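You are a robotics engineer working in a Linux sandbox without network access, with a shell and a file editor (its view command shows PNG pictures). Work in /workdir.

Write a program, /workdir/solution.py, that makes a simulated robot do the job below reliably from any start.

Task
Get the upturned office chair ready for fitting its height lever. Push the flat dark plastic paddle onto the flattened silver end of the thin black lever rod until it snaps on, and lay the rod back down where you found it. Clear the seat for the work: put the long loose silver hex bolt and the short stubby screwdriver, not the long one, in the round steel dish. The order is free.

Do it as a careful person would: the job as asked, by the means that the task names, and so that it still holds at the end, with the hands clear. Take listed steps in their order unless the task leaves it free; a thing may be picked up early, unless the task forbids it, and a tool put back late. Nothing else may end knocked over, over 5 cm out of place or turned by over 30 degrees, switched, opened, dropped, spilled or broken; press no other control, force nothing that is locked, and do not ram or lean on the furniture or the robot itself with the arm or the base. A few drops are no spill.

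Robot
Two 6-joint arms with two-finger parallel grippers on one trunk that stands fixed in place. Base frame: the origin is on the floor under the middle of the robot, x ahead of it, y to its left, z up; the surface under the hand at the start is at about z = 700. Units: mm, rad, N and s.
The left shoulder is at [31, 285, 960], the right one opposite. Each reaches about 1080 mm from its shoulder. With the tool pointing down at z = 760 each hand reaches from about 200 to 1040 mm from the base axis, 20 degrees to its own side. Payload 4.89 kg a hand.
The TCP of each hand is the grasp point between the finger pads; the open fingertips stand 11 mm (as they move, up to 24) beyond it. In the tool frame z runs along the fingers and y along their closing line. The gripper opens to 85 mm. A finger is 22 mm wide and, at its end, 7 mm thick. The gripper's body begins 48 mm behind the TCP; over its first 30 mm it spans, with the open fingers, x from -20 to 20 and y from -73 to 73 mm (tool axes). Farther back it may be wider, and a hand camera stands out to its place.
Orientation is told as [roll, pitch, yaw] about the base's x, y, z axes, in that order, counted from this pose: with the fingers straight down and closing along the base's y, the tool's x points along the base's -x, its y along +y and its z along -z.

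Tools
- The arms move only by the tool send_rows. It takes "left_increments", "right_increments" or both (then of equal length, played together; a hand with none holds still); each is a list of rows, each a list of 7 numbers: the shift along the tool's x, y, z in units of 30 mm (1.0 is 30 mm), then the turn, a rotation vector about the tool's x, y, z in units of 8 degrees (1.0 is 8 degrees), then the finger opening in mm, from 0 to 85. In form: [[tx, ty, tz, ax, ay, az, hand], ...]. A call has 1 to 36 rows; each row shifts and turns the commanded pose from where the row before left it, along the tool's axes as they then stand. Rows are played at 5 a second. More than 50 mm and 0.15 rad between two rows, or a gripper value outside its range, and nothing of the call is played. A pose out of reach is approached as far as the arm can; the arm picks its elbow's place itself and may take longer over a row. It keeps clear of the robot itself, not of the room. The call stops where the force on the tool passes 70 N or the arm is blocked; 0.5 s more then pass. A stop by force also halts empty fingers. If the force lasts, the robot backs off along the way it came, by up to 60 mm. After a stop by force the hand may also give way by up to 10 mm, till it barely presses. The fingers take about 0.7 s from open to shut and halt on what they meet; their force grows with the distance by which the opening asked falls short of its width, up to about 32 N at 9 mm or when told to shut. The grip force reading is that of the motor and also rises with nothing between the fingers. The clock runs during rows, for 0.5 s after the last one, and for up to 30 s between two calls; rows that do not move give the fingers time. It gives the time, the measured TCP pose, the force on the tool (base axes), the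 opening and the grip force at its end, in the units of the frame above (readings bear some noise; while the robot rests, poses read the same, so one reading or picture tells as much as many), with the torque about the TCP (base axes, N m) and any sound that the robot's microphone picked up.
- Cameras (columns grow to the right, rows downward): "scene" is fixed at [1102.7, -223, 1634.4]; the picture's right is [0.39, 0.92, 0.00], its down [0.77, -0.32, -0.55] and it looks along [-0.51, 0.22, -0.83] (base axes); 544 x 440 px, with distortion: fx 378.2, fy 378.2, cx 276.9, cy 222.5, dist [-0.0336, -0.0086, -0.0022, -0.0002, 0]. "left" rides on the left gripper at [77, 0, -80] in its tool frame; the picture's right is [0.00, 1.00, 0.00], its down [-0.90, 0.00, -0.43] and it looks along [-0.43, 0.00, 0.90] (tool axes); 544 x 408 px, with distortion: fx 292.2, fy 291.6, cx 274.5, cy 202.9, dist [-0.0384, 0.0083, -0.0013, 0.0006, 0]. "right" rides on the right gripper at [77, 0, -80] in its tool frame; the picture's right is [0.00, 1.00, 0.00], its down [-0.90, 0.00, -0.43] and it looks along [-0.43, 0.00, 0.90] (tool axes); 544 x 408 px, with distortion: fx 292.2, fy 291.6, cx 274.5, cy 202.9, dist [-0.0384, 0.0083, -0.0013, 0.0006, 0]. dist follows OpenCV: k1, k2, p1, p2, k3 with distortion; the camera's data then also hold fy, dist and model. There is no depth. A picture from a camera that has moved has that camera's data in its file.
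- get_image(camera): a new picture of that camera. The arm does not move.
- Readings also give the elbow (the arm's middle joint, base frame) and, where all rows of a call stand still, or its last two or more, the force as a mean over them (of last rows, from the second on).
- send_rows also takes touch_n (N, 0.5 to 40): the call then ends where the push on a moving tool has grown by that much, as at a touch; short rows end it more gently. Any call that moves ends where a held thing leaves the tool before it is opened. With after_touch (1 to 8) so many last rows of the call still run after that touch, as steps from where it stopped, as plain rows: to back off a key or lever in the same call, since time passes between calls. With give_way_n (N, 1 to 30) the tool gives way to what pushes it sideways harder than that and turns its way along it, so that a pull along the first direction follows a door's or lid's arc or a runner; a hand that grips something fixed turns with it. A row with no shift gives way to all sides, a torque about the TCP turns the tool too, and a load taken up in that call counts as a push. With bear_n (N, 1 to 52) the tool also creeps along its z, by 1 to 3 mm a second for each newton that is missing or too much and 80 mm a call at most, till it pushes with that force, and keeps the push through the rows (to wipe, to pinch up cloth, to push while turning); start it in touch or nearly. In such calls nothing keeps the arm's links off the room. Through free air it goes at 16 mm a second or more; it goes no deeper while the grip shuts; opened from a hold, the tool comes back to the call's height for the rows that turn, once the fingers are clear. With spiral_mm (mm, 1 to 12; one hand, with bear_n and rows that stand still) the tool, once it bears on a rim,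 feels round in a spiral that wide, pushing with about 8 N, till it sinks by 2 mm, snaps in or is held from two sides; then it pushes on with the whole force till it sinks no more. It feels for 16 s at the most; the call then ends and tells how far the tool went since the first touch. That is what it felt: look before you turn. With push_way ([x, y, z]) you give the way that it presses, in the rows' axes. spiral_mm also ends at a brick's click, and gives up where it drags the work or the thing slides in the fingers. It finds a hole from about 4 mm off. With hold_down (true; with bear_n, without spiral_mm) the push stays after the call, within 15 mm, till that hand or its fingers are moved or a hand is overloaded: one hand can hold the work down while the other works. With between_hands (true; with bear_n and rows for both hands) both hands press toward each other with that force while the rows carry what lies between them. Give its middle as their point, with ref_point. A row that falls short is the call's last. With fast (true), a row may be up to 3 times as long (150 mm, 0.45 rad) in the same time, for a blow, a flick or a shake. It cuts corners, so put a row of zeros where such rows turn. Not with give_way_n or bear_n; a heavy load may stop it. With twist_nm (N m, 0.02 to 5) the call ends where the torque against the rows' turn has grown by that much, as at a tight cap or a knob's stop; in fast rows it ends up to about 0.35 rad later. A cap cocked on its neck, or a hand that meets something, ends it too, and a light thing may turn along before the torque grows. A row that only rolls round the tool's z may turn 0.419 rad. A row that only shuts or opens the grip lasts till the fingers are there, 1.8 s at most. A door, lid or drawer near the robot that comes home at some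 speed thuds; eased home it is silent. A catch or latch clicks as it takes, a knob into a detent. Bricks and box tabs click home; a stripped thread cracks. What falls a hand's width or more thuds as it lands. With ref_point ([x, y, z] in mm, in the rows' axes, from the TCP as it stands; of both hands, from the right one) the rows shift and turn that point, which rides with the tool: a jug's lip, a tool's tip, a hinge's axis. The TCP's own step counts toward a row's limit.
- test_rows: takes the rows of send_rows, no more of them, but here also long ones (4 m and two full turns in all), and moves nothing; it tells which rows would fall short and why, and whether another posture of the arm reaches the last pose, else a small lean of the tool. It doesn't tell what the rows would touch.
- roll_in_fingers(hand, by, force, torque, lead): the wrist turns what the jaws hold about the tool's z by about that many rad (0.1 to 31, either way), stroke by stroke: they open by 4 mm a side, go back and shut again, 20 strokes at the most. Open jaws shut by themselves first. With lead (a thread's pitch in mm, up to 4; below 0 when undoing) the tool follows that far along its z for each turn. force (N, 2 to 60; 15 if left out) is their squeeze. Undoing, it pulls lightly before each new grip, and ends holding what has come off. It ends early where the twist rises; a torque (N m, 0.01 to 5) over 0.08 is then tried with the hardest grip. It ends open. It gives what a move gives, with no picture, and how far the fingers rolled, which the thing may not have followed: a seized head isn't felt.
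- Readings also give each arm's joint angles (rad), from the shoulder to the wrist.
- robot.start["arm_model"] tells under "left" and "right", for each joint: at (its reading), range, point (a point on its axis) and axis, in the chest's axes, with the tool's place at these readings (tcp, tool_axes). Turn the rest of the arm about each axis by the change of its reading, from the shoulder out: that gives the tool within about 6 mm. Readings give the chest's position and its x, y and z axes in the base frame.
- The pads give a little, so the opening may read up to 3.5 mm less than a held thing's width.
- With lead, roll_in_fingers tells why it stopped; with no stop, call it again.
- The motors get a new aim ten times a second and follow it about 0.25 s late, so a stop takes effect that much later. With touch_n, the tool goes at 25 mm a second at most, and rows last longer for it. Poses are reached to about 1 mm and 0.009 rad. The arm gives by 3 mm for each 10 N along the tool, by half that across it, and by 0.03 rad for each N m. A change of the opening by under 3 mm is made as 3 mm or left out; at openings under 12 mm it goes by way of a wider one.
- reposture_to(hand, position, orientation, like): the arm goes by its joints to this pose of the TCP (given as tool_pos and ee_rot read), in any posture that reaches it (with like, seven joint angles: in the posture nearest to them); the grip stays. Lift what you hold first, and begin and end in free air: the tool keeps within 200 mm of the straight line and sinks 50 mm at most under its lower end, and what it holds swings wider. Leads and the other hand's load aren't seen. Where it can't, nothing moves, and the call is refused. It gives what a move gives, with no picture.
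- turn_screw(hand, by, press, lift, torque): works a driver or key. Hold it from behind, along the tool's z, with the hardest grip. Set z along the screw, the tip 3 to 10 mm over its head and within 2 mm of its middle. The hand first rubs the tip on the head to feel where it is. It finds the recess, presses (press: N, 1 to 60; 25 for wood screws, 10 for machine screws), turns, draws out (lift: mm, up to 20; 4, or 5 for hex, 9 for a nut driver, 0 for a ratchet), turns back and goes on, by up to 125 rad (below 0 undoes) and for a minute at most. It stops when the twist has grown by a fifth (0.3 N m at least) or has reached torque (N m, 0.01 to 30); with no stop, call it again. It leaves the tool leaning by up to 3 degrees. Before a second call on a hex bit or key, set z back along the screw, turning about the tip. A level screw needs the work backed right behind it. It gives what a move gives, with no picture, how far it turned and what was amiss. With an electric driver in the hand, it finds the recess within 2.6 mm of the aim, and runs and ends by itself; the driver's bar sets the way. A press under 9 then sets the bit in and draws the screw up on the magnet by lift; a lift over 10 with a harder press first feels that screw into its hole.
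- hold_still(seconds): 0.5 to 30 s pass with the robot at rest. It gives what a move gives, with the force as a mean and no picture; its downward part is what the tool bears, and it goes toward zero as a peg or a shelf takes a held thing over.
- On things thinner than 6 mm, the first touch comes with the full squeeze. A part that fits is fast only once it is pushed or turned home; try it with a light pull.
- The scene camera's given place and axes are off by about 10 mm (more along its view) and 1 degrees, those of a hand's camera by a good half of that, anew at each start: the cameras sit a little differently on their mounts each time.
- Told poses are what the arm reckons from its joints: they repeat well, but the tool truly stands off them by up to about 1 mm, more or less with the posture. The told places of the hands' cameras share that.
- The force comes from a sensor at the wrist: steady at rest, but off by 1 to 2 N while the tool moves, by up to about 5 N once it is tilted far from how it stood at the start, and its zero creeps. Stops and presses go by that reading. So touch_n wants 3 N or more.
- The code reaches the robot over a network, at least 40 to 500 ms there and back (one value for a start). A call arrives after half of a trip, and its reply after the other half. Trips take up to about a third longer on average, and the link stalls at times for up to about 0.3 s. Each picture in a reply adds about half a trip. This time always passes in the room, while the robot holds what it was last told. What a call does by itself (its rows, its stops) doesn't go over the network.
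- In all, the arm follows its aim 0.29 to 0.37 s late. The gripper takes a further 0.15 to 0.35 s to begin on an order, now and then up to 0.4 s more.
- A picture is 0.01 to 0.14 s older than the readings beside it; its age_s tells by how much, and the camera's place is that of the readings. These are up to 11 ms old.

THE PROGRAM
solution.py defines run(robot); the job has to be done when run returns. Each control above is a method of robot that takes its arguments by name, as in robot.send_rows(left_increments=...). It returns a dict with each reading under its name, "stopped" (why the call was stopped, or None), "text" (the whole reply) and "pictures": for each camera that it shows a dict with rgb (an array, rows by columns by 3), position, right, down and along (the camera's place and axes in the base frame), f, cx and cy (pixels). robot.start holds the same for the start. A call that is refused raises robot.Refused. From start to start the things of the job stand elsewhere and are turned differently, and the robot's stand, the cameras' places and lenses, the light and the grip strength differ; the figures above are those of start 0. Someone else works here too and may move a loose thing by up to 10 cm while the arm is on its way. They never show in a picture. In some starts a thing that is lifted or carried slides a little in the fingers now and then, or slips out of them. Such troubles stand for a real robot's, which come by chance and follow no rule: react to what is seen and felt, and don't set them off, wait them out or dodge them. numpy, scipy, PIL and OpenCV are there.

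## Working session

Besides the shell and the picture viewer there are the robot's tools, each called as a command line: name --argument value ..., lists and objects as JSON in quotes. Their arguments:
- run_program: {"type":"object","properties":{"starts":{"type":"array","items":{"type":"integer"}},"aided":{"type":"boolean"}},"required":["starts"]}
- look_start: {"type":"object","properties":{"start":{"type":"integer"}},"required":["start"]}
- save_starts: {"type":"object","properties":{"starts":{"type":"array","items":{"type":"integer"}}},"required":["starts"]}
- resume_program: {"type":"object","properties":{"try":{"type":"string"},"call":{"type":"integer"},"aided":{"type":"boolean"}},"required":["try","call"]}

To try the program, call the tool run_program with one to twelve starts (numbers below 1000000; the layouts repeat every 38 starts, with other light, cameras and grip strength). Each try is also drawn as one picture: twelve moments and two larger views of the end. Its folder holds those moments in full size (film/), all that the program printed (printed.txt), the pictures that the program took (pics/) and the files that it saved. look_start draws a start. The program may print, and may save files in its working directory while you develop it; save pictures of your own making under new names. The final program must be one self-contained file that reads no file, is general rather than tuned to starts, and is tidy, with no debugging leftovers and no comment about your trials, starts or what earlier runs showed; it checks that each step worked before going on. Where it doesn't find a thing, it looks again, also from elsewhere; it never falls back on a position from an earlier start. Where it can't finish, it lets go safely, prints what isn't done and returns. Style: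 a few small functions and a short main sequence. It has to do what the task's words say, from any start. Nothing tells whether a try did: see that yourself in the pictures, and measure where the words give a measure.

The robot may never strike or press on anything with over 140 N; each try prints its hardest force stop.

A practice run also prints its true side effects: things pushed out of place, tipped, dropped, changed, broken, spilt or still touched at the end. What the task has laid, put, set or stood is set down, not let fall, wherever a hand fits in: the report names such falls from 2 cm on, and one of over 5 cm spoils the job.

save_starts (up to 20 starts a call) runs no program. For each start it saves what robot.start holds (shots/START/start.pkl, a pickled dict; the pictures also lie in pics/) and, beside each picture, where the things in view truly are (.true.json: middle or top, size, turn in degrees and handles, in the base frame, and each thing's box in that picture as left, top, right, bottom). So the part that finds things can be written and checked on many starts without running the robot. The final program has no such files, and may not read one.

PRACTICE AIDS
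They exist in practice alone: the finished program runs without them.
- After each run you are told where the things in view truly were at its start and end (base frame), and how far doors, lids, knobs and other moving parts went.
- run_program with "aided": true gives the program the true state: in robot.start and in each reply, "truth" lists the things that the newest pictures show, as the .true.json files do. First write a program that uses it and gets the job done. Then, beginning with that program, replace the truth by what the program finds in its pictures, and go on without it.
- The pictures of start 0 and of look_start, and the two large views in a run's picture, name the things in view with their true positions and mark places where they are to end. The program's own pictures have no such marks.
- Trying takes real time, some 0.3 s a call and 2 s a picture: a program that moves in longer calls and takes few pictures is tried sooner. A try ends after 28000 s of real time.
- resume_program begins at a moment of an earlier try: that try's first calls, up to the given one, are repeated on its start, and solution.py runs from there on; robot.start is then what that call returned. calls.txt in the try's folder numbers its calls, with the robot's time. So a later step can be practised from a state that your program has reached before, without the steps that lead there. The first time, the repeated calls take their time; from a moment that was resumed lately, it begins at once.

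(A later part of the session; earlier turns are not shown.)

```bash
cd /workdir && wc -l src/*.py && cat src/a_base.py src/b_view.py src/c_looks.py
```

```text
  148 src/a_base.py
  206 src/b_view.py
  117 src/c_looks.py
  113 src/d_room.py
  203 src/e_body.py
  103 src/f_find.py
  164 src/g_grasp.py
  240 src/h_task.py
 1294 total
"""Fit the paddle to the height lever and clear the bolt and the stubby screwdriver into the dish.

Lengths are in mm and forces in N. Angles are in degrees, except for the arms' joints.
"""
import contextlib
import functools
import itertools
from collections import Counter, namedtuple

import cv2
import numpy as np
from scipy import ndimage
from scipy.optimize import least_squares
from scipy.spatial.transform import Rotation

HANDS = ('left', 'right')
FOR_THE_DISH = ('bolt', 'stubby')
UP = np.array([0., 0., 1.])
DOWN = np.diag([-1., 1., -1.])      # the tool's axes with the fingers straight down
BENCH = 700.                        # height of the bench top
SEAT = BENCH + 70                   # height of the seat's upturned underside
DISH_FLOOR = BENCH + 14


class Trouble(Exception):
    """A step did not work."""


class Missing(Trouble):
    """A thing is nowhere to be seen."""


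# ---------------------------------------------------------------- geometry

def turn(axis, degrees):
    """Rotation matrices about one base axis."""
    return Rotation.from_rotvec(np.multiply.outer(degrees, np.eye(3)['xyz'.index(axis)]), degrees=True).as_matrix()


def unit(v):
    return v / np.linalg.norm(v, axis=-1, keepdims=True)


def dot(a, b):
    return np.sum(a * b, axis=-1)


def wrap(degrees):
    return (degrees + 180) % 360 - 180


def grid(*choices):
    """Every combination of the choices, as one array for each."""
    return np.array(list(itertools.product(*choices)), float).T


class Place(namedtuple('Place', 'x y z yaw score', defaults=[0.])):
    """Where a thing lies: its middle on the surface that bears it, and its heading."""

    @property
    def point(self):
        return np.array([self.x, self.y, self.z])

    def world(self, points):
        return np.asarray(points, float) @ turn('z', self.yaw).T + self.point

    def local(self, points):
        return (points - self.point) @ turn('z', self.yaw)

    def apart(self, other):
        return float(np.hypot(self.x - other[0], self.y - other[1]))


# ---------------------------------------------------------------- the arms as chains of balls

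def finger_reach(gap):
    """How far the fingertips stand beyond the TCP."""
    return np.sqrt(57.5 ** 2 - (gap / 2 - 5.5) ** 2) - 33


def finger_balls(gap):
    """Balls (x, y, z, radius) in the tool frame that fill the fingers and their linkage."""
    tip, y = finger_reach(gap), gap / 2
    balls = [(x, y + 3.5, tip - back, 3.5) for x in (-7.5, 0, 7.5) for back in (3.5, 11)]
    balls += [(x, y + 6, tip - back, 7) for x in (-5, 5) for back in (21, 32)]
    balls += [(x, y + 18, tip - 49, 15) for x in (-6, 6)]
    balls += [(0, y / 2 + 42, -54, 19), (0, y / 2 + 12, -52, 21), (0, 56, -76, 20)]
    return np.array(balls + [(x, -y, z, r) for x, y, z, r in balls])


PALM_BALLS = np.array([(0, 0, -95, 44), (0, 0, -135, 46), (55, 0, -108, 22), (82, 0, -92, 30)], float)


class Arm:
    """Inverse kinematics of one arm, elbow up.

    A posture is seven numbers: the TCP, the way the fingers point, and the last joint's angle.
    Straight lines between postures never run that joint past its stops.
    """
    UPPER, FORE, OFFSET, WRIST, HAND = 425., 392., 134., 100., 242.

    def __init__(self, name, start):
        model = start['arm_model'][name]
        self.side = 1 if name == 'right' else -1
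        self.base = np.array(start['chest position']) + model['point'][0]
        self.roll_limit = model['range'][6][1] - 0.06

    def solve(self, tcp, along):
        """The links' balls, the tool's x with the last joint at zero, and the elbow's bend (0 if out of reach)."""
        hub = tcp - self.HAND * along
        rel = hub - self.base
        span = np.maximum(np.hypot(rel[:, 0], rel[:, 1]), self.OFFSET + 1)
        bearing = np.arctan2(rel[:, 1], rel[:, 0]) - self.side * np.arcsin(self.OFFSET / span)
        out = np.stack([np.cos(bearing), np.sin(bearing), 0 * bearing], -1)
        inward = self.side * np.cross(UP, out)
        ahead = self.side * unit(np.cross(along, inward))
        wrist = hub - self.WRIST * ahead - self.OFFSET * inward
        far, high = dot(wrist - self.base, out), wrist[:, 2] - self.base[2]
        bend = np.arccos(np.clip((far ** 2 + high ** 2 - self.UPPER ** 2 - self.FORE ** 2)
                                 / (2 * self.UPPER * self.FORE), -1, 1))
        rise = np.arctan2(high, far) + np.arctan2(self.FORE * np.sin(bend), self.UPPER + self.FORE * np.cos(bend))
        elbow = self.base + self.UPPER * (np.cos(rise)[:, None] * out + np.sin(rise)[:, None] * UP)
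        links = [(self.base + 138 * inward, elbow + 138 * inward, 6, 58), (elbow + 70 * inward, elbow, 2, 60),
                 (elbow + 7 * inward, wrist + 7 * inward, 9, 44), (wrist - 13 * inward, wrist + 110 * inward, 4, 43),
                 (hub - 112 * ahead, hub, 4, 43), (hub - 22 * along, hub + 70 * along, 3, 43)]
        balls = [np.c_[a + t * (b - a), np.full(len(a), r)] for a, b, n, r in links for t in np.linspace(0, 1, n)]
        usable = (bend < 2.75) & (np.abs(dot(along, inward)) < 0.9) & (dot(ahead, out) > -0.2)
        return np.stack(balls, 1), -ahead, bend * usable

    def postures(self, tcp, axes):
        """The postures for tool poses."""
        tcp, axes = np.reshape(tcp, (-1, 3)), np.reshape(axes, (-1, 3, 3))
        along = axes[:, :, 2]
        zero = self.solve(tcp, along)[1]
        return np.c_[tcp, along, np.arctan2(dot(np.cross(zero, axes[:, :, 0]), along), dot(zero, axes[:, :, 0]))]

    def unfold(self, postures):
        """The tool's axes, the links' balls and the elbow's bend (0 where the arm cannot stand so)."""
        along, roll = unit(postures[:, 3:6]), postures[:, 6:]
        links, zero, bend = self.solve(postures[:, :3], along)
        x = np.cos(roll) * zero + np.sin(roll) * np.cross(along, zero)
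        return np.stack([x, np.cross(along, x), along], -1), links, bend * (np.abs(roll[:, 0]) < self.roll_limit)


def carried(balls, tcp, axes):
    """Balls given in the tool frame, in the base frame for each tool pose."""
    centres = tcp[:, None] + balls[:, :3] @ np.swapaxes(axes, 1, 2)
    return np.concatenate([centres, np.broadcast_to(balls[:, 3:], centres.shape[:2] + (1,))], -1)


# ---------------------------------------------------------------- pictures

class View:
    """A picture, the camera's true place, and the pixels in which nothing hides the work."""

    def __init__(self, picture, mount=np.zeros(6), blockers=()):
        self.picture, self.blockers = picture, np.reshape(blockers, (-1, 4))
        told = np.array([picture['right'], picture['down'], picture['along']], float)
        self.eye = picture['position'] + mount[:3] @ told
        self.axes = Rotation.from_rotvec(mount[3:6]).as_matrix() @ told
        self.focal = np.array([picture['f'], picture.get('fy', picture['f'])], float)
        self.middle = np.array([picture['cx'], picture['cy']], float)
        self.lens = np.array(picture.get('dist', np.zeros(5)), float)

    def project(self, points):
        seen = (points - self.eye) @ self.axes.T
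        x, y = np.moveaxis(np.clip(seen[..., :2] / np.maximum(seen[..., 2:], 1e-3), -2, 2), -1, 0)
        k1, k2, p1, p2 = self.lens[:4]
        r2 = x * x + y * y
        gain = 1 + k1 * np.minimum(r2, 2) + k2 * np.minimum(r2, 2) ** 2
        bent = [x * gain + 2 * p1 * x * y + p2 * (r2 + 2 * x * x), y * gain + 2 * p2 * x * y + p1 * (r2 + 2 * y * y)]
        return np.stack(bent, -1) * self.focal + self.middle

    def cast(self, pixels, height):
        """Where the pixels' rays meet a level plane."""
        matrix = np.array([[self.focal[0], 0, self.middle[0]], [0, self.focal[1], self.middle[1]], [0, 0, 1]])
        plain = cv2.undistortPoints(np.reshape(pixels, (-1, 1, 2)), matrix, self.lens)[:, 0]
        rays = np.c_[plain, np.ones(len(plain))] @ self.axes
        return self.eye + rays * (height - self.eye[2]) / rays[:, 2:]

    def clear(self):
        """1 at the pixels that no blocker covers."""
        mask = np.ones(self.picture['rgb'].shape[:2], np.float32)
        ring = np.linspace(0, 2 * np.pi, 16, endpoint=False)[:, None]
        for *centre, radius in self.blockers:
            ray = centre - self.eye
            if ray @ self.axes[2] > radius:
                across = unit(np.cross(ray, self.axes[1]))
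                outline = centre + radius * (np.cos(ring) * across + np.sin(ring) * unit(np.cross(ray, across)))
                cv2.fillConvexPoly(mask, np.round(self.project(outline)).astype(np.int32), 0)
        return mask

    def footprint(self, point):
        """The width of a pixel at a point."""
        return np.linalg.norm(self.eye - point) / self.focal[0]

    def from_above(self, centre, cells, step):
        """The picture laid on a level plane (rows along y, columns along x): log colours, NaN where unseen."""
        offsets = np.arange(-cells, cells + 1) * step
        x, y = np.meshgrid(centre[0] + offsets, centre[1] + offsets)
        where = self.project(np.stack([x, y, np.full_like(x, centre[2])], -1)).astype(np.float32)
        softness = max(0.5, 0.4 * step / self.footprint(centre))
        rgb = cv2.GaussianBlur(self.picture['rgb'].astype(np.float32), (0, 0), softness)
        colours = np.log(cv2.remap(rgb, where, None, cv2.INTER_LINEAR) + 6)
        colours[cv2.remap(self.clear, where, None, cv2.INTER_LINEAR) < 0.999] = np.nan
        return colours


def blur(layer, size):
    """A Gaussian blur that leaves out unseen cells."""
    seen = ~np.isnan(layer)
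    total = cv2.GaussianBlur(np.where(seen, layer, np.float32(0)), (0, 0), size)
    return np.where(seen, total / (cv2.GaussianBlur(seen.astype(np.float32), (0, 0), size) + 1e-6), layer)


def mean(terms):
    terms = list(terms)
    return sum(terms) / np.float32(len(terms))


def feature_maps(colours, pixel, step):
    """Lightness, tints, fine detail and edges of a plane on which a pixel covers so many cells.

    Edges are given by the cosine and sine of twice their direction, which fade where there is none.
    """
    red, green, blue = np.moveaxis(colours, -1, 0)
    grain = max(1., pixel)
    maps = {'light': (red + green + blue) / 3, 'green': blur(green - (red + 0.5 * blue) / 1.5, 1.5 * grain),
            'yellow': (red + green) / 2 - blue}
    detail = np.abs(maps['light'] - blur(maps['light'], 1.5 / step))
    maps['detail'] = np.log(blur(detail, 2 / step) + 0.003)
    slopes = [np.gradient(layer * (grain / faint)) for layer, faint in
              ((blur(maps['light'], 0.7 * grain), 0.015), (maps['green'], 0.004))]
    squares = [np.nan_to_num(across + 1j * down) ** 2 for down, across in slopes]
    edges = (sum(squares) / (sum(map(np.abs, squares)) + 1)).astype(np.complex64)
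    return {**maps, 'cos': edges.real.copy(), 'sin': edges.imag.copy()}


class Trial:
    """Tries a thing's looks against a view, at one heading and every middle on a grid at once.

    Spots are (along, across, up) from the thing's middle on the surface that bears it.
    """

    def __init__(self, view, centre, radius, reach, step):
        self.view, self.centre, self.step = view, centre, step
        self.inner, self.margin = int(radius / step), int(reach / step) + 4
        self.yaw, self.planes = 0., {}

    def read(self, name, spot):
        along, across, up = spot
        if up not in self.planes:
            colours = self.view.from_above(self.centre + up * UP, self.inner + self.margin, self.step)
            self.planes[up] = feature_maps(colours, self.view.footprint(self.centre) / self.step, self.step)
        offset = complex(along, across) * np.exp(1j * np.radians(self.yaw)) / self.step
        row, column = round(offset.imag) + self.margin, round(offset.real) + self.margin
        return self.planes[up][name][row:row + 2 * self.inner + 1, column:column + 2 * self.inner + 1]

    def contrast(self, name, full, pairs):
        """From 0 to 1: how fully the first spot of each pair shows more of a feature than all the others."""
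        shares = ((self.read(name, more) - functools.reduce(np.maximum, [self.read(name, spot) for spot in less]))
                  / np.float32(full) for more, *less in pairs)
        return mean(np.tanh(np.fmax(share, 0)) for share in shares)

    def edges(self, *lines):
        """Up to 1: how well edges run along these lines of spots."""
        terms = []
        for a, b in itertools.chain(*map(itertools.pairwise, lines)):
            spot = ((a[0] + b[0]) / 2, (a[1] + b[1]) / 2, a[2])
            twice = 2 * (np.arctan2(b[1] - a[1], b[0] - a[0]) + np.radians(self.yaw + 90))
            terms.append(self.read('cos', spot) * float(np.cos(twice)) + self.read('sin', spot) * float(np.sin(twice)))
        return mean(terms)


def search(views, name, centre, radius, step, yaws, allowed=None):
    """The placing of a thing round centre (x, y, height of its support) that the views bear out best."""
    centre, looks = np.asarray(centre, float), LOOKS[name]
    trials = [Trial(view, centre, radius, looks.reach, step) for view in views]
    offsets = np.arange(-trials[0].inner, trials[0].inner + 1) * step
    x, y = np.meshgrid(centre[0] + offsets, centre[1] + offsets)
    weight = 1 if allowed is None else allowed(np.stack([x, y, np.full_like(x, centre[2])], -1))
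    scores = []
    for yaw in yaws:
        for trial in trials:
            trial.yaw = yaw
        scores.append((weight * mean(looks.match(trial) for trial in trials)).astype(np.float32))
    scores = np.array(scores)
    top = scores.max()
    hills = ndimage.label(scores > top - 0.02, np.ones((3, 3, 3)))[0]
    hill = np.nonzero(hills == hills.flat[scores.argmax()])
    middle = np.average([x[hill[1:]], y[hill[1:]], np.asarray(yaws)[hill[0]]], 1, scores[hill] - top + 0.021)
    return Place(*middle[:2], centre[2], wrap(middle[2]), float(top))


def locate(views, name, centre, radius, allowed=None):
    """Search coarsely at all headings, then finely round the best placing."""
    step, stride = LOOKS[name].step, LOOKS[name].stride
    found = search(views, name, centre, radius, step, np.arange(0, 360, stride), allowed)
    for share, flips in ((1 / 2, (0, 180)), (1 / 5, (0,))):
        yaws = [0] if stride == 360 else np.add.outer(flips, np.linspace(-2, 2, 9) * stride * share).ravel() + found.yaw
        found = search(views, name, found.point, 8 * step * share, step * share, yaws, allowed)
    return found


# ---------------------------------------------------------------- the hand cameras' mounts

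def bench_grain(view, centre, cells):
    """The bench top's fine mottle from above at 1 mm a cell, and where it is bare."""
    level = view.from_above(centre, cells, 1.).mean(-1)
    grain = np.nan_to_num(blur(level, 1.2) - blur(level, 6), nan=1)
    bare = cv2.erode((np.abs(grain) < 0.06).astype(np.uint8), np.ones((9, 9)))
    return grain * bare, bare


def matching_spots(first, second, slack, half=24):
    """Pairs of cells at which two maps of the bench show the same patch."""
    pairs = []
    spots = range(half + slack, len(first[0]) - half - slack, half)
    for row, column in itertools.product(spots, spots):
        patch = np.s_[row - half:row + half + 1, column - half:column + half + 1]
        if min(first[1][patch].mean(), second[1][patch].mean()) < 0.95:
            continue
        wide = half + slack
        fit = cv2.matchTemplate(second[0][row - wide:row + wide + 1, column - wide:column + wide + 1],
                                first[0][patch], cv2.TM_CCOEFF_NORMED)
        _, likeness, _, (u, v) = cv2.minMaxLoc(fit)
        if likeness > 0.35 and 0 < min(u, v) and max(u, v) < 2 * slack:
            fine = [(a - c) / (2 * (a - 2 * b + c) - 1e-9) for a, b, c in (fit[v, u - 1:u + 2], fit[v - 1:v + 2, u])]
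            pairs.append([(column, row), (column + u - slack + fine[0], row + v - slack + fine[1])])
    return np.reshape(pairs, (-1, 2, 2))


def fit_mount(pictures, centre, cells=230):
    """The shift and turn of a hand camera that make its views of the bench agree, and how many spots bear it out."""
    mount, spread = np.zeros(6), np.array([6, 6, 6, 0.012, 0.012, 0.012])
    for slack in (24, 6):
        views = [View(picture, mount) for picture in pictures]
        grains = [bench_grain(view, centre, cells) for view in views]
        ties = []
        for i, j in itertools.combinations(range(len(views)), 2):
            pairs = matching_spots(grains[i], grains[j], slack) + centre[:2] - cells
            if len(pairs):
                points = np.concatenate([pairs, np.full((len(pairs), 2, 1), BENCH)], -1)
                ties.append((i, j, views[i].project(points[:, 0]), views[j].project(points[:, 1])))

        def misfit(mount):
            views = [View(picture, mount) for picture in pictures]
            gaps = [(views[i].cast(a, BENCH) - views[j].cast(b, BENCH))[:, :2].ravel() for i, j, a, b in ties]
            return np.concatenate(gaps + [mount / spread])

        solution = least_squares(misfit, mount, loss='cauchy', f_scale=1., x_scale=spread)
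        mount = solution.x
    return mount, int(np.sum(np.abs(solution.fun[:-6]).reshape(-1, 2).max(1, initial=0) < 1))


# ---------------------------------------------------------------- what the things look like

SEAT_MIDDLE = np.array([-30., 23.])     # from the column, in the chair's axes, like the outline of the seat's cover
COVER = np.array([(-40, -222), (20, -216), (80, -199), (128, -181), (149, -157), (161, -100), (162, -10), (161, 92),
                  (152, 188), (140, 230), (92, 259), (20, 267), (-70, 266), (-148, 248), (-220, 182), (-221, 110),
                  (-218, 20), (-215, -70), (-209, -136), (-193, -181), (-154, -209), (-100, -221)])
SIDES = (-1, 1)
FITTED = -134.                          # the paddle's middle from the rod's, once it is on


def line(a, b, up, count):
    return [(*spot, up) for spot in np.linspace(a, b, count + 1)]


def circle(radius, up, count):
    return [(radius * np.cos(angle), radius * np.sin(angle), up) for angle in np.linspace(0, 2 * np.pi, count + 1)]


def seat_outline(scale, up):
    return [(*spot, up) for spot in SEAT_MIDDLE + scale * (COVER - SEAT_MIDDLE)]


def chair_match(trial):
    """A grey cover inside a black rim, paler bench round it, and a black plate with four screws on it."""
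    cover = zip(seat_outline(0.97, 0), seat_outline(1.025, 0))
    bench = zip(seat_outline(1.2, -70), seat_outline(1.05, -35))
    plate = [((way * 70, v, 0), (way * 46, v, 0)) for way in SIDES for v in (-40, 0, 40)]
    plate += [((u, 5 + way * 122, 0), (u, 5 + way * 109, 0)) for way in SIDES for u in (-50, -20, 20, 50)]
    corners = [(ahead * 76, 5 + way * 100, way) for ahead in SIDES for way in SIDES]
    screws = [((u, v, 4), (u, v + way * 11, 4), (u * 1.12, v, 4), (u * 0.85, v, 4)) for u, v, way in corners]
    return (0.35 * trial.contrast('light', 0.4, cover) + 0.25 * trial.contrast('light', 1, bench)
            + 0.25 * trial.contrast('light', 0.4, plate) + 0.15 * trial.contrast('light', 0.8, screws))


def dish_match(trial):
    """A round rim over a round floor, less green than the bench."""
    bench = zip(circle(92, 41, 16), circle(60, 41, 16))
    return (0.65 * trial.edges(circle(74.5, 41, 40)) + 0.2 * trial.edges(circle(63.5, 12, 24))
            + 0.15 * trial.contrast('green', 0.03, bench))


def steel(trial, pairs):
    """Bare steel shows as bright, except in the steel dish, where it shows by its fine detail."""
    return trial.contrast(*(('detail', 0.5) if trial.centre[2] == DISH_FLOOR else ('light', 0.5)), pairs)


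def bolt_match(trial):
    """A steel bar of the right length, with a wider head."""
    bar = [((u, 0, up), (u, -11, up), (u, 11, up)) for u, up in zip(range(-14, 27, 6), [8] * 3 + [5] * 4)]
    ends = [((25, 0, 5), (35, 0, 5)), ((-26, 0, 8), (-37, 0, 8))]
    head = [((-25, way * 6, 10), (25, way * 8.5, 5)) for way in SIDES]
    sides = [line((-19, way * 4.5), (28, way * 4.5), 7, 6) for way in SIDES]
    faces = [line((-29, -9), (-29, 9), 10, 3), line((29, -3), (29, 3), 5, 1)]
    faces += [line((-21.5, way * 6), (-21.5, way * 9), 10, 1) for way in SIDES]
    return (0.4 * steel(trial, bar) + 0.15 * steel(trial, ends) + 0.13 * steel(trial, head)
            + 0.2 * trial.edges(*sides) + 0.12 * trial.edges(*faces))


def stubby_match(trial):
    """A yellow collar between a fat dark handle and a short steel shaft."""
    collar = [((8, v, 14), (-10, v, 14), (24, v, 14)) for v in (-5, 0, 5)]
    shaft = [((u, 0, 14), (u, -8, 14), (u, 8, 14)) for u in (18, 23, 28, 33)]
    handle = [line((-39, way * 16), (-5, way * 15), 16, 5) for way in SIDES]
    return 0.4 * trial.contrast('yellow', 0.4, collar) + 0.35 * steel(trial, shaft) + 0.25 * trial.edges(*handle)


def shank_match(trial):
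    """A thin dark bar with a collar."""
    spots = [(u, 4 * round(2 + u / 100)) for u in range(-85, 135, 12)]
    bar = [((u, way * 9, up), (u, way * 2.5, up)) for u, up in spots for way in SIDES]
    sides = [line((u - 1, way * 4), (u + 1, way * 4), up, 1) for u, up in spots[::2] for way in SIDES]
    collar = [((52 + ahead * 9, way * 7.5, 12), (52, way * 7.5, 12)) for way in SIDES for ahead in SIDES]
    end = [((142, way * 1.5, 12), (133, way * 1.5, 12)) for way in SIDES]
    return (0.4 * trial.contrast('light', 0.4, bar) + 0.24 * trial.edges(*sides)
            + 0.24 * trial.contrast('light', 0.4, collar) + 0.12 * trial.contrast('light', 0.3, end))


def rod_match(trial):
    """The shank, sloping down to a pale blade."""
    blade = [((u, 0, 4), (u + 36, way * 3, 4)) for u in (-120, -112, -104) for way in SIDES]
    return 0.85 * shank_match(trial) + 0.15 * trial.contrast('light', 0.5, blade)


def paddle_outline(middle, up):
    lines = [line((38.5, -12), (38.5, 12), up, 3), line((-38.5, -12), (-38.5, 12), up, 3)]
    for way in SIDES:
        lines += [line((-26, way * 23), (8, way * 23), up, 4), line((10, way * 23), (38, way * 13), up, 4),
                  line((-37, way * 16), (-31, way * 22), up, 1)]
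    return [np.add(spots, (middle, 0, 0)) for spots in lines]


def paddle_match(trial):
    """An outline that tapers to the socket, less green and mostly darker than the bench."""
    rim = [((u, way * (v + 8), 14), (u, way * (v - 5), 14)) for way in SIDES
           for u, v in ((-25, 23), (-10, 23), (5, 23), (20, 19), (32, 15))]
    rim += [((way * 47, v, 14), (way * 33, v, 14)) for way in SIDES for v in (-7, 7)]
    return (0.55 * trial.edges(*paddle_outline(0, 14)) + 0.3 * trial.contrast('green', 0.04, rim)
            + 0.15 * trial.contrast('light', 0.3, rim))


def lever_match(trial):
    """The shank with the paddle over its blade."""
    return 0.5 * shank_match(trial) + 0.5 * trial.edges(*paddle_outline(FITTED, 12))


Looks = namedtuple('Looks', 'match reach step stride sure distance slants')
Looks.__doc__ = """How to find a thing: its score, how far its spots lie from its middle, the coarse search's steps
in place and heading, the score that proves it, and the distance and slants from which it shows best."""
LOOKS = {'chair': Looks(chair_match, 380, 8., 5, 0.3, 300, [0]),
         'dish': Looks(dish_match, 95, 3., 360, 0.5, 280, [10]),
         'bolt': Looks(bolt_match, 40, 2., 9, 0.68, 190, [25, 0]),
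         'stubby': Looks(stubby_match, 45, 2., 9, 0.7, 190, [0]),
         'rod': Looks(rod_match, 145, 3., 3, 0.66, 310, [0]),
         'paddle': Looks(paddle_match, 50, 2., 9, 0.55, 190, [25]),
         'lever': Looks(lever_match, 175, 3., 3, 0.64, 380, [0])}
```

```bash
cd /workdir && cat src/d_room.py src/e_body.py
```

```text
# ---------------------------------------------------------------- the room's obstacles

def row_of_balls(first, last, height, radius, across=0.):
    count = int((last - first) / radius / 1.3) + 2
    return [(x, across, height, radius) for x in np.linspace(first, last, count)]


SHAPES = {name: np.array(balls, float) for name, balls in {
    'bolt': row_of_balls(-16, 24, 6, 5) + [(-24, 0, 9, 9)],
    'stubby': row_of_balls(-33, -3, 16, 15) + row_of_balls(12, 43, 16, 5),
    'rod': row_of_balls(-130, 132, 8, 4.5) + [(52, 0, 10, 9.5)],
    'paddle': [ball for across in (-16, 0, 16) for ball in row_of_balls(-32, 32 - abs(across), 7, 6.5, across)],
}.items()}
SHAPES['lever'] = np.r_[SHAPES['rod'], SHAPES['paddle'] + [FITTED, 0, 0, 0]]


def placed(balls, place):
    return np.c_[place.world(balls[:, :3]), balls[:, 3]]


def corner(a, b):
    """The distance from a solid, given how far a point is outside it in two square directions."""
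    return np.hypot(np.maximum(a, 0), np.maximum(b, 0)) + np.minimum(np.maximum(a, b), 0)


def off_seat(chair, points):
    """How far outside the seat's outline points are, seen from above."""
    u, v = np.moveaxis(np.abs(chair.local(points)[..., :2] - SEAT_MIDDLE), -1, 0)
    return corner(u - 105, v - 162) - 100


def off_mechanism(chair, points):
    """The distance from the tilt mechanism, its knob and the gas lift."""
    u, v, z = np.moveaxis(chair.local(points), -1, 0)
    return np.minimum.reduce([
        corner(corner(np.abs(u) - 89, np.abs(np.abs(v - 5) - 100) - 15), z - 7),
        corner(corner(np.abs(u) - 56, np.abs(v - 5) - 100), z - 14),
        corner(corner(np.abs(u) - 48, np.abs(v + 8) - 66), z - 46),
        corner(np.hypot(u, v - 85) - 33, z - 130),
        np.hypot(u, v) - np.where(z < 190, 17, 28)])


def off_chair(chair, points, give):
    """The distance from the chair. Its five legs can swing round, so they count as a solid cone."""
    radius, z = np.hypot(points[..., 0] - chair.x, points[..., 1] - chair.y), points[..., 2] - chair.z
    legs = corner(radius - 325, np.maximum(0.97 * (340 + 0.245 * np.minimum(radius, 300) - z), z - 505))
    return np.minimum.reduce([corner(off_seat(chair, points), z + give), off_mechanism(chair, points), legs])


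def off_dish(dish, points):
    """The distance from the dish's flaring wall."""
    radius, z = np.hypot(points[..., 0] - dish.x, points[..., 1] - dish.y), points[..., 2] - dish.z
    share = np.clip((z - 14) / 26, 0, 1)
    return np.hypot(radius - 65 - 8 * share, z - 14 - 26 * share) - 3


def off_trunk(points):
    return corner(points[..., 0] - 160, points[..., 2] - 810)


def between(balls, others):
    """For each row of balls, the least gap to the other balls."""
    a, b = balls[..., :3], others[..., :3]
    squares = dot(a, a)[..., None] - 2 * a @ np.swapaxes(b, -1, -2) + dot(b, b)[..., None, :]
    return (np.sqrt(np.maximum(squares, 0)) - balls[..., 3:] - others[..., None, :, 3]).min((-1, -2))


class Room:
    """Where the chair and the loose things were last seen."""

    def __init__(self):
        self.chair, self.things = None, {}

    def clearance(self, balls, floor=BENCH, give=0., ignore=None):
        """For each row of balls, the least gap to anything known; bench and seat count as lower by give."""
        points = balls[..., :3]
        distances = [points[..., 2] - floor + give, off_trunk(points)]
        if self.chair:
            distances.append(off_chair(self.chair, points, give))
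        if 'dish' in self.things:
            distances.append(off_dish(self.things['dish'], points))
        gaps = [(np.minimum.reduce(distances) - balls[..., 3]).min(-1)]
        gaps += [between(balls, placed(SHAPES[name], place)) for name, place in self.things.items()
                 if name in SHAPES and name != ignore]
        return np.minimum.reduce(gaps)

    def levels(self, points):
        """The height of the surface under each point."""
        from_dish = np.linalg.norm(points[..., :2] - self.things.get('dish', (np.inf, np.inf))[:2], axis=-1)
        return np.where(off_seat(self.chair, points) < 0, SEAT, np.where(from_dish < 70, DISH_FLOOR, BENCH))

    def may_bear(self, name, points):
        """Whether a thing's middle could rest at these points."""
        if name == 'dish':
            return off_seat(self.chair, points) > 0
        free = (self.levels(points) == points[..., 2]) & (off_mechanism(self.chair, points + 8 * UP) > 3)
        for key, place in self.things.items():
            if key == 'dish':
                free &= off_dish(place, points + 8 * UP) > 7
            elif key != name:
                free &= between(np.insert(points, 3, 0, -1)[..., None, :], placed(SHAPES[key], place)) > 5
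        return free

    def screens(self):
        """Balls that fill the upright parts of the chair, which hide what lies behind them."""
        if not self.chair:
            return np.zeros((0, 4))
        balls = [(0, 0, z, 20 if z < 200 else 30) for z in range(50, 420, 20)]
        balls += [(0, 85, z, 33) for z in range(20, 110, 20)]
        balls += [(u, v, 20, 30) for u in (-18, 18) for v in range(-66, 50, 22)]
        return placed(np.array(balls, float), self.chair)


# ---------------------------------------------------------------- moving the hands

CAMERA = np.array([77., 0., -80.])      # in the tool frame
NO_LOAD = np.zeros((0, 4))
STRETCHED = 0.3                         # the least bend of an elbow
CLUTTER = BENCH + 35                    # small things on the bench stay below this height


def other(hand):
    return HANDS[hand == 'left']


def tool_axes(yaw, lean=0.):
    """Fingers down, then leaning away from the camera's side; at no yaw the camera is toward the robot."""
    return turn('z', yaw) @ turn('y', -np.asarray(lean, float)) @ DOWN


def effort(a, b):
    """How many rows of a move lie between postures."""
    change = np.abs(b - a)
    return np.maximum(np.linalg.norm(change[..., :3], axis=-1) / 32,
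                      (np.linalg.norm(change[..., 3:6], axis=-1) * 1.2 + change[..., 6]) / 0.12)


def spread_along(corners, density=1.):
    """Postures at even steps along straight lines, without the first."""
    return np.concatenate([np.linspace(a, b, int(effort(a, b) * density) + 2)[1:]
                           for a, b in zip(corners, corners[1:])])


class Body:
    """The robot, with what it holds and what it knows of the room."""

    def __init__(self, robot):
        self.robot, self.now, self.room = robot, robot.start, Room()
        self.arms = {hand: Arm(hand, robot.start) for hand in HANDS}
        self.aim = {hand: self.pose(hand) for hand in HANDS}
        self.opening = {hand: 85. for hand in HANDS}
        self.held = {hand: None for hand in HANDS}      # the grasp on what each hand holds
        self.source, self.found = {}, {}                # where each hand took its load; where things first lay
        self.misses = Counter()                         # grasps that failed, by thing
        self.mount = {hand: np.zeros(6) for hand in HANDS}
        self.random = np.random.default_rng(0)

    def pose(self, hand):
        axes = Rotation.from_euler('xyz', self.now[hand + '_ee_rot']).as_matrix() @ DOWN
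        return np.array(self.now[hand + '_tool_pos'], float), axes

    def posture(self, hand):
        return self.arms[hand].postures(*self.pose(hand))[0]

    def gap(self, hand):
        return self.now[hand + '_finger_gap']

    def balls(self, hand, postures, gap=None, load=None):
        """The links' balls, the balls of the palm, the fingers and their load, and the elbow's bend."""
        axes, links, bend = self.arms[hand].unfold(postures)
        fingers = finger_balls(self.gap(hand) if gap is None else gap)
        if load is None:
            load = self.held[hand].load if self.held[hand] else NO_LOAD
        own = np.concatenate([PALM_BALLS, fingers, load])
        return links, carried(own, postures[:, :3], axes), bend

    def clearance(self, hand, postures, gap=None, load=None, alone=False, floor=BENCH, **fingers):
        """How much room the arm has in each posture; below zero where it would touch or cannot reach."""
        links, own, bend = self.balls(hand, postures, gap, load)
        palm, rest = np.split(own, [len(PALM_BALLS)], 1)
        gaps = [self.room.clearance(links[:, 6:], floor) - 12, self.room.clearance(palm, floor) - 4,
                self.room.clearance(rest, floor, **fingers), between(own, links[:, :15]) - 10,
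                np.where(bend > STRETCHED, 1000., -1000.)]
        if not alone:
            neighbour = np.concatenate(self.balls(other(hand), self.posture(other(hand))[None])[:2], 1)[0]
            gaps.append(between(np.concatenate([links, own], 1), neighbour) - 15)
        return np.minimum.reduce(gaps)

    def call(self, tool, **arguments):
        try:
            self.now = getattr(self.robot, tool)(**arguments)
        except self.robot.Refused as refusal:
            self.aim = {hand: self.pose(hand) for hand in HANDS}
            raise Trouble(f'the robot refused a call: {refusal}') from refusal
        for hand in HANDS:
            if np.linalg.norm(self.aim[hand][0] - self.pose(hand)[0]) > 2.5:
                self.aim[hand] = self.pose(hand)
        return self.now

    def rows(self, hand, tcps, axes, step=45.):
        """Rows that lead the tool through these poses, each with the pose at which it ends."""
        rows, (before, stance) = [], self.aim[hand]
        for tcp, frame in zip(tcps, axes):
            spin = Rotation.from_matrix(stance.T @ frame).as_rotvec()
            count = int(max(np.linalg.norm(tcp - before) / step, np.linalg.norm(spin) / 0.14)) + 1
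            shift, small_turn = (tcp - before) / count, Rotation.from_rotvec(spin / count).as_matrix()
            for _ in range(count):
                row = np.r_[shift @ stance / 30, np.degrees(spin / count) / 8, self.opening[hand]]
                before, stance = before + shift, stance @ small_turn
                rows.append((row.tolist(), (before, stance)))
        return rows

    def play(self, hand, tcps, axes, step=45., **options):
        """Send the tool through these poses; tell why it stopped, if it did."""
        rows = self.rows(hand, tcps, axes, step)
        for first in range(0, len(rows), 36):
            batch, poses = zip(*rows[first:first + 36])
            self.aim[hand] = poses[-1]
            if self.call('send_rows', **{hand + '_increments': list(batch)}, **options)['stopped']:
                self.aim[hand] = self.pose(hand)
                return self.now['stopped']
        return None

    def slide(self, hand, tcp, axes=None, step=15., **options):
        """Move the tool in a straight line; tell why it stopped, if it did."""
        return self.play(hand, [tcp], [self.aim[hand][1] if axes is None else axes], step, **options)

    def set_fingers(self, hand, opening):
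        self.opening[hand] = float(opening)
        self.play(hand, *([part] * 3 for part in self.aim[hand]))

    def route(self, hand, goal):
        """The corners of a clear way to a posture, or None."""
        start = self.posture(hand)
        own = self.balls(hand, np.array([start, goal]))[1]
        needed = min(12, *self.clearance(hand, np.array([start, goal])) - 2)
        floor = min(CLUTTER, np.min(own[..., 2] - own[..., 3]) - needed - 8)

        def is_clear(corners):
            return all(self.clearance(hand, spread_along(corners, density), floor=floor).min() >= max(needed, -30)
                       for density in (0.25, 1.5))

        if is_clear([start, goal]):
            return [start, goal]
        for boldness in (1, 1.5, 2):
            shares = np.sort(self.random.uniform(-0.3, 1.3, (600, 2, 1)), 1).clip(0, 1)
            aside = self.random.uniform([-260, -200, -60, -.5, -.5, 0, -.6], [60, 200, 200, .5, .5, 0, .6], (600, 2, 7))
            aside[:300, 1] = aside[:300, 0]
            vias = start + shares * (goal - start) + self.random.uniform(0.1, boldness, (600, 1, 1)) * aside
            vias = vias[self.clearance(hand, vias.reshape(-1, 7), floor=floor).reshape(-1, 2).min(1) > needed]
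            lengths = effort(start, vias[:, 0]) + effort(vias[:, 0], vias[:, 1]) + effort(vias[:, 1], goal)
            for pair in vias[np.argsort(lengths)[:120]]:
                if is_clear([start, *pair, goal]):
                    return [start, *pair, goal]
        return None

    def go(self, hand, goal, corners=None):
        """Take the hand to a posture by a clear way."""
        corners = corners or self.route(hand, goal)
        if corners is None:
            raise Trouble(f'no clear way for the {hand} hand')
        path = spread_along(corners, 1.6 if self.held[hand] else 1)
        stopped = self.play(hand, path[:, :3], self.arms[hand].unfold(path)[0])
        if stopped or np.linalg.norm(self.pose(hand)[0] - goal[:3]) > 8:
            raise Trouble(f'the {hand} hand did not arrive: {stopped}')

    def park(self, hand):
        """Draw the hand back to its own side, high above the bench."""
        arm = self.arms[hand]
        goal = arm.postures(arm.base + [320, -40 * arm.side, 220], DOWN)[0]
        if effort(self.posture(hand), goal) > 1:
            self.go(hand, goal)

    def look(self, camera):
        """A new picture, with the robot's own parts and the chair's uprights masked out."""
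        picture = self.robot.get_image(camera=camera)['pictures'][camera]
        blockers = [self.room.screens()]
        for hand in HANDS:
            links, own, _ = self.balls(hand, self.posture(hand)[None])
            blockers += [links[0], own[0] + [0, 0, 0, 2]]
        return View(picture, self.mount.get(camera, np.zeros(6)), np.concatenate(blockers))

    def viewpoints(self, hand, target, distance, slant=0., bearing=None):
        """Postures that show the target from about this distance, slant and bearing, with their costs."""
        yaws, slants, ranges = grid(range(-180, 180, 15), range(-60, 61, 10), (distance, 0.8 * distance))
        axes = tool_axes(yaws, slants - 18)
        sight = tool_axes(yaws, slants)[:, :, 2]
        postures = self.arms[hand].postures(target - ranges[:, None] * sight - axes @ CAMERA, axes)
        costs = np.abs(np.abs(slants) - slant) + 0.2 * (distance - ranges) + 0.4 * effort(self.posture(hand), postures)
        if bearing is not None:
            costs += 0.5 * np.abs(wrap(yaws - bearing))
        clear = self.clearance(hand, postures, floor=CLUTTER, alone=True) > 15
        if self.room.chair:
            rays = target - np.linspace(30, distance, 12)[:, None, None] * sight
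            costs += 40 * (off_mechanism(self.room.chair, rays).min(0) < 15)
        return postures[clear], costs[clear]

    def look_at(self, target, distance, hands=HANDS, **wishes):
        """Take a picture of a spot with the hand that gets the best view of it; None if neither can."""
        options = [(cost, hand, posture) for hand in hands
                   for posture, cost in zip(*self.viewpoints(hand, np.asarray(target, float), distance, **wishes))]
        for _, hand, posture in sorted(options, key=lambda option: option[0])[:6]:
            if self.reach(hand, posture):
                return self.look(hand)
        return None

    def reach(self, hand, goal):
        """Go to a posture, having parked the other hand unless it holds something; False if no way leads there."""
        if not self.held[other(hand)]:
            self.park(other(hand))
        corners = self.route(hand, goal) if self.clearance(hand, goal[None])[0] > 0 else None
        if corners:
            self.go(hand, goal, corners)
        return bool(corners)
```

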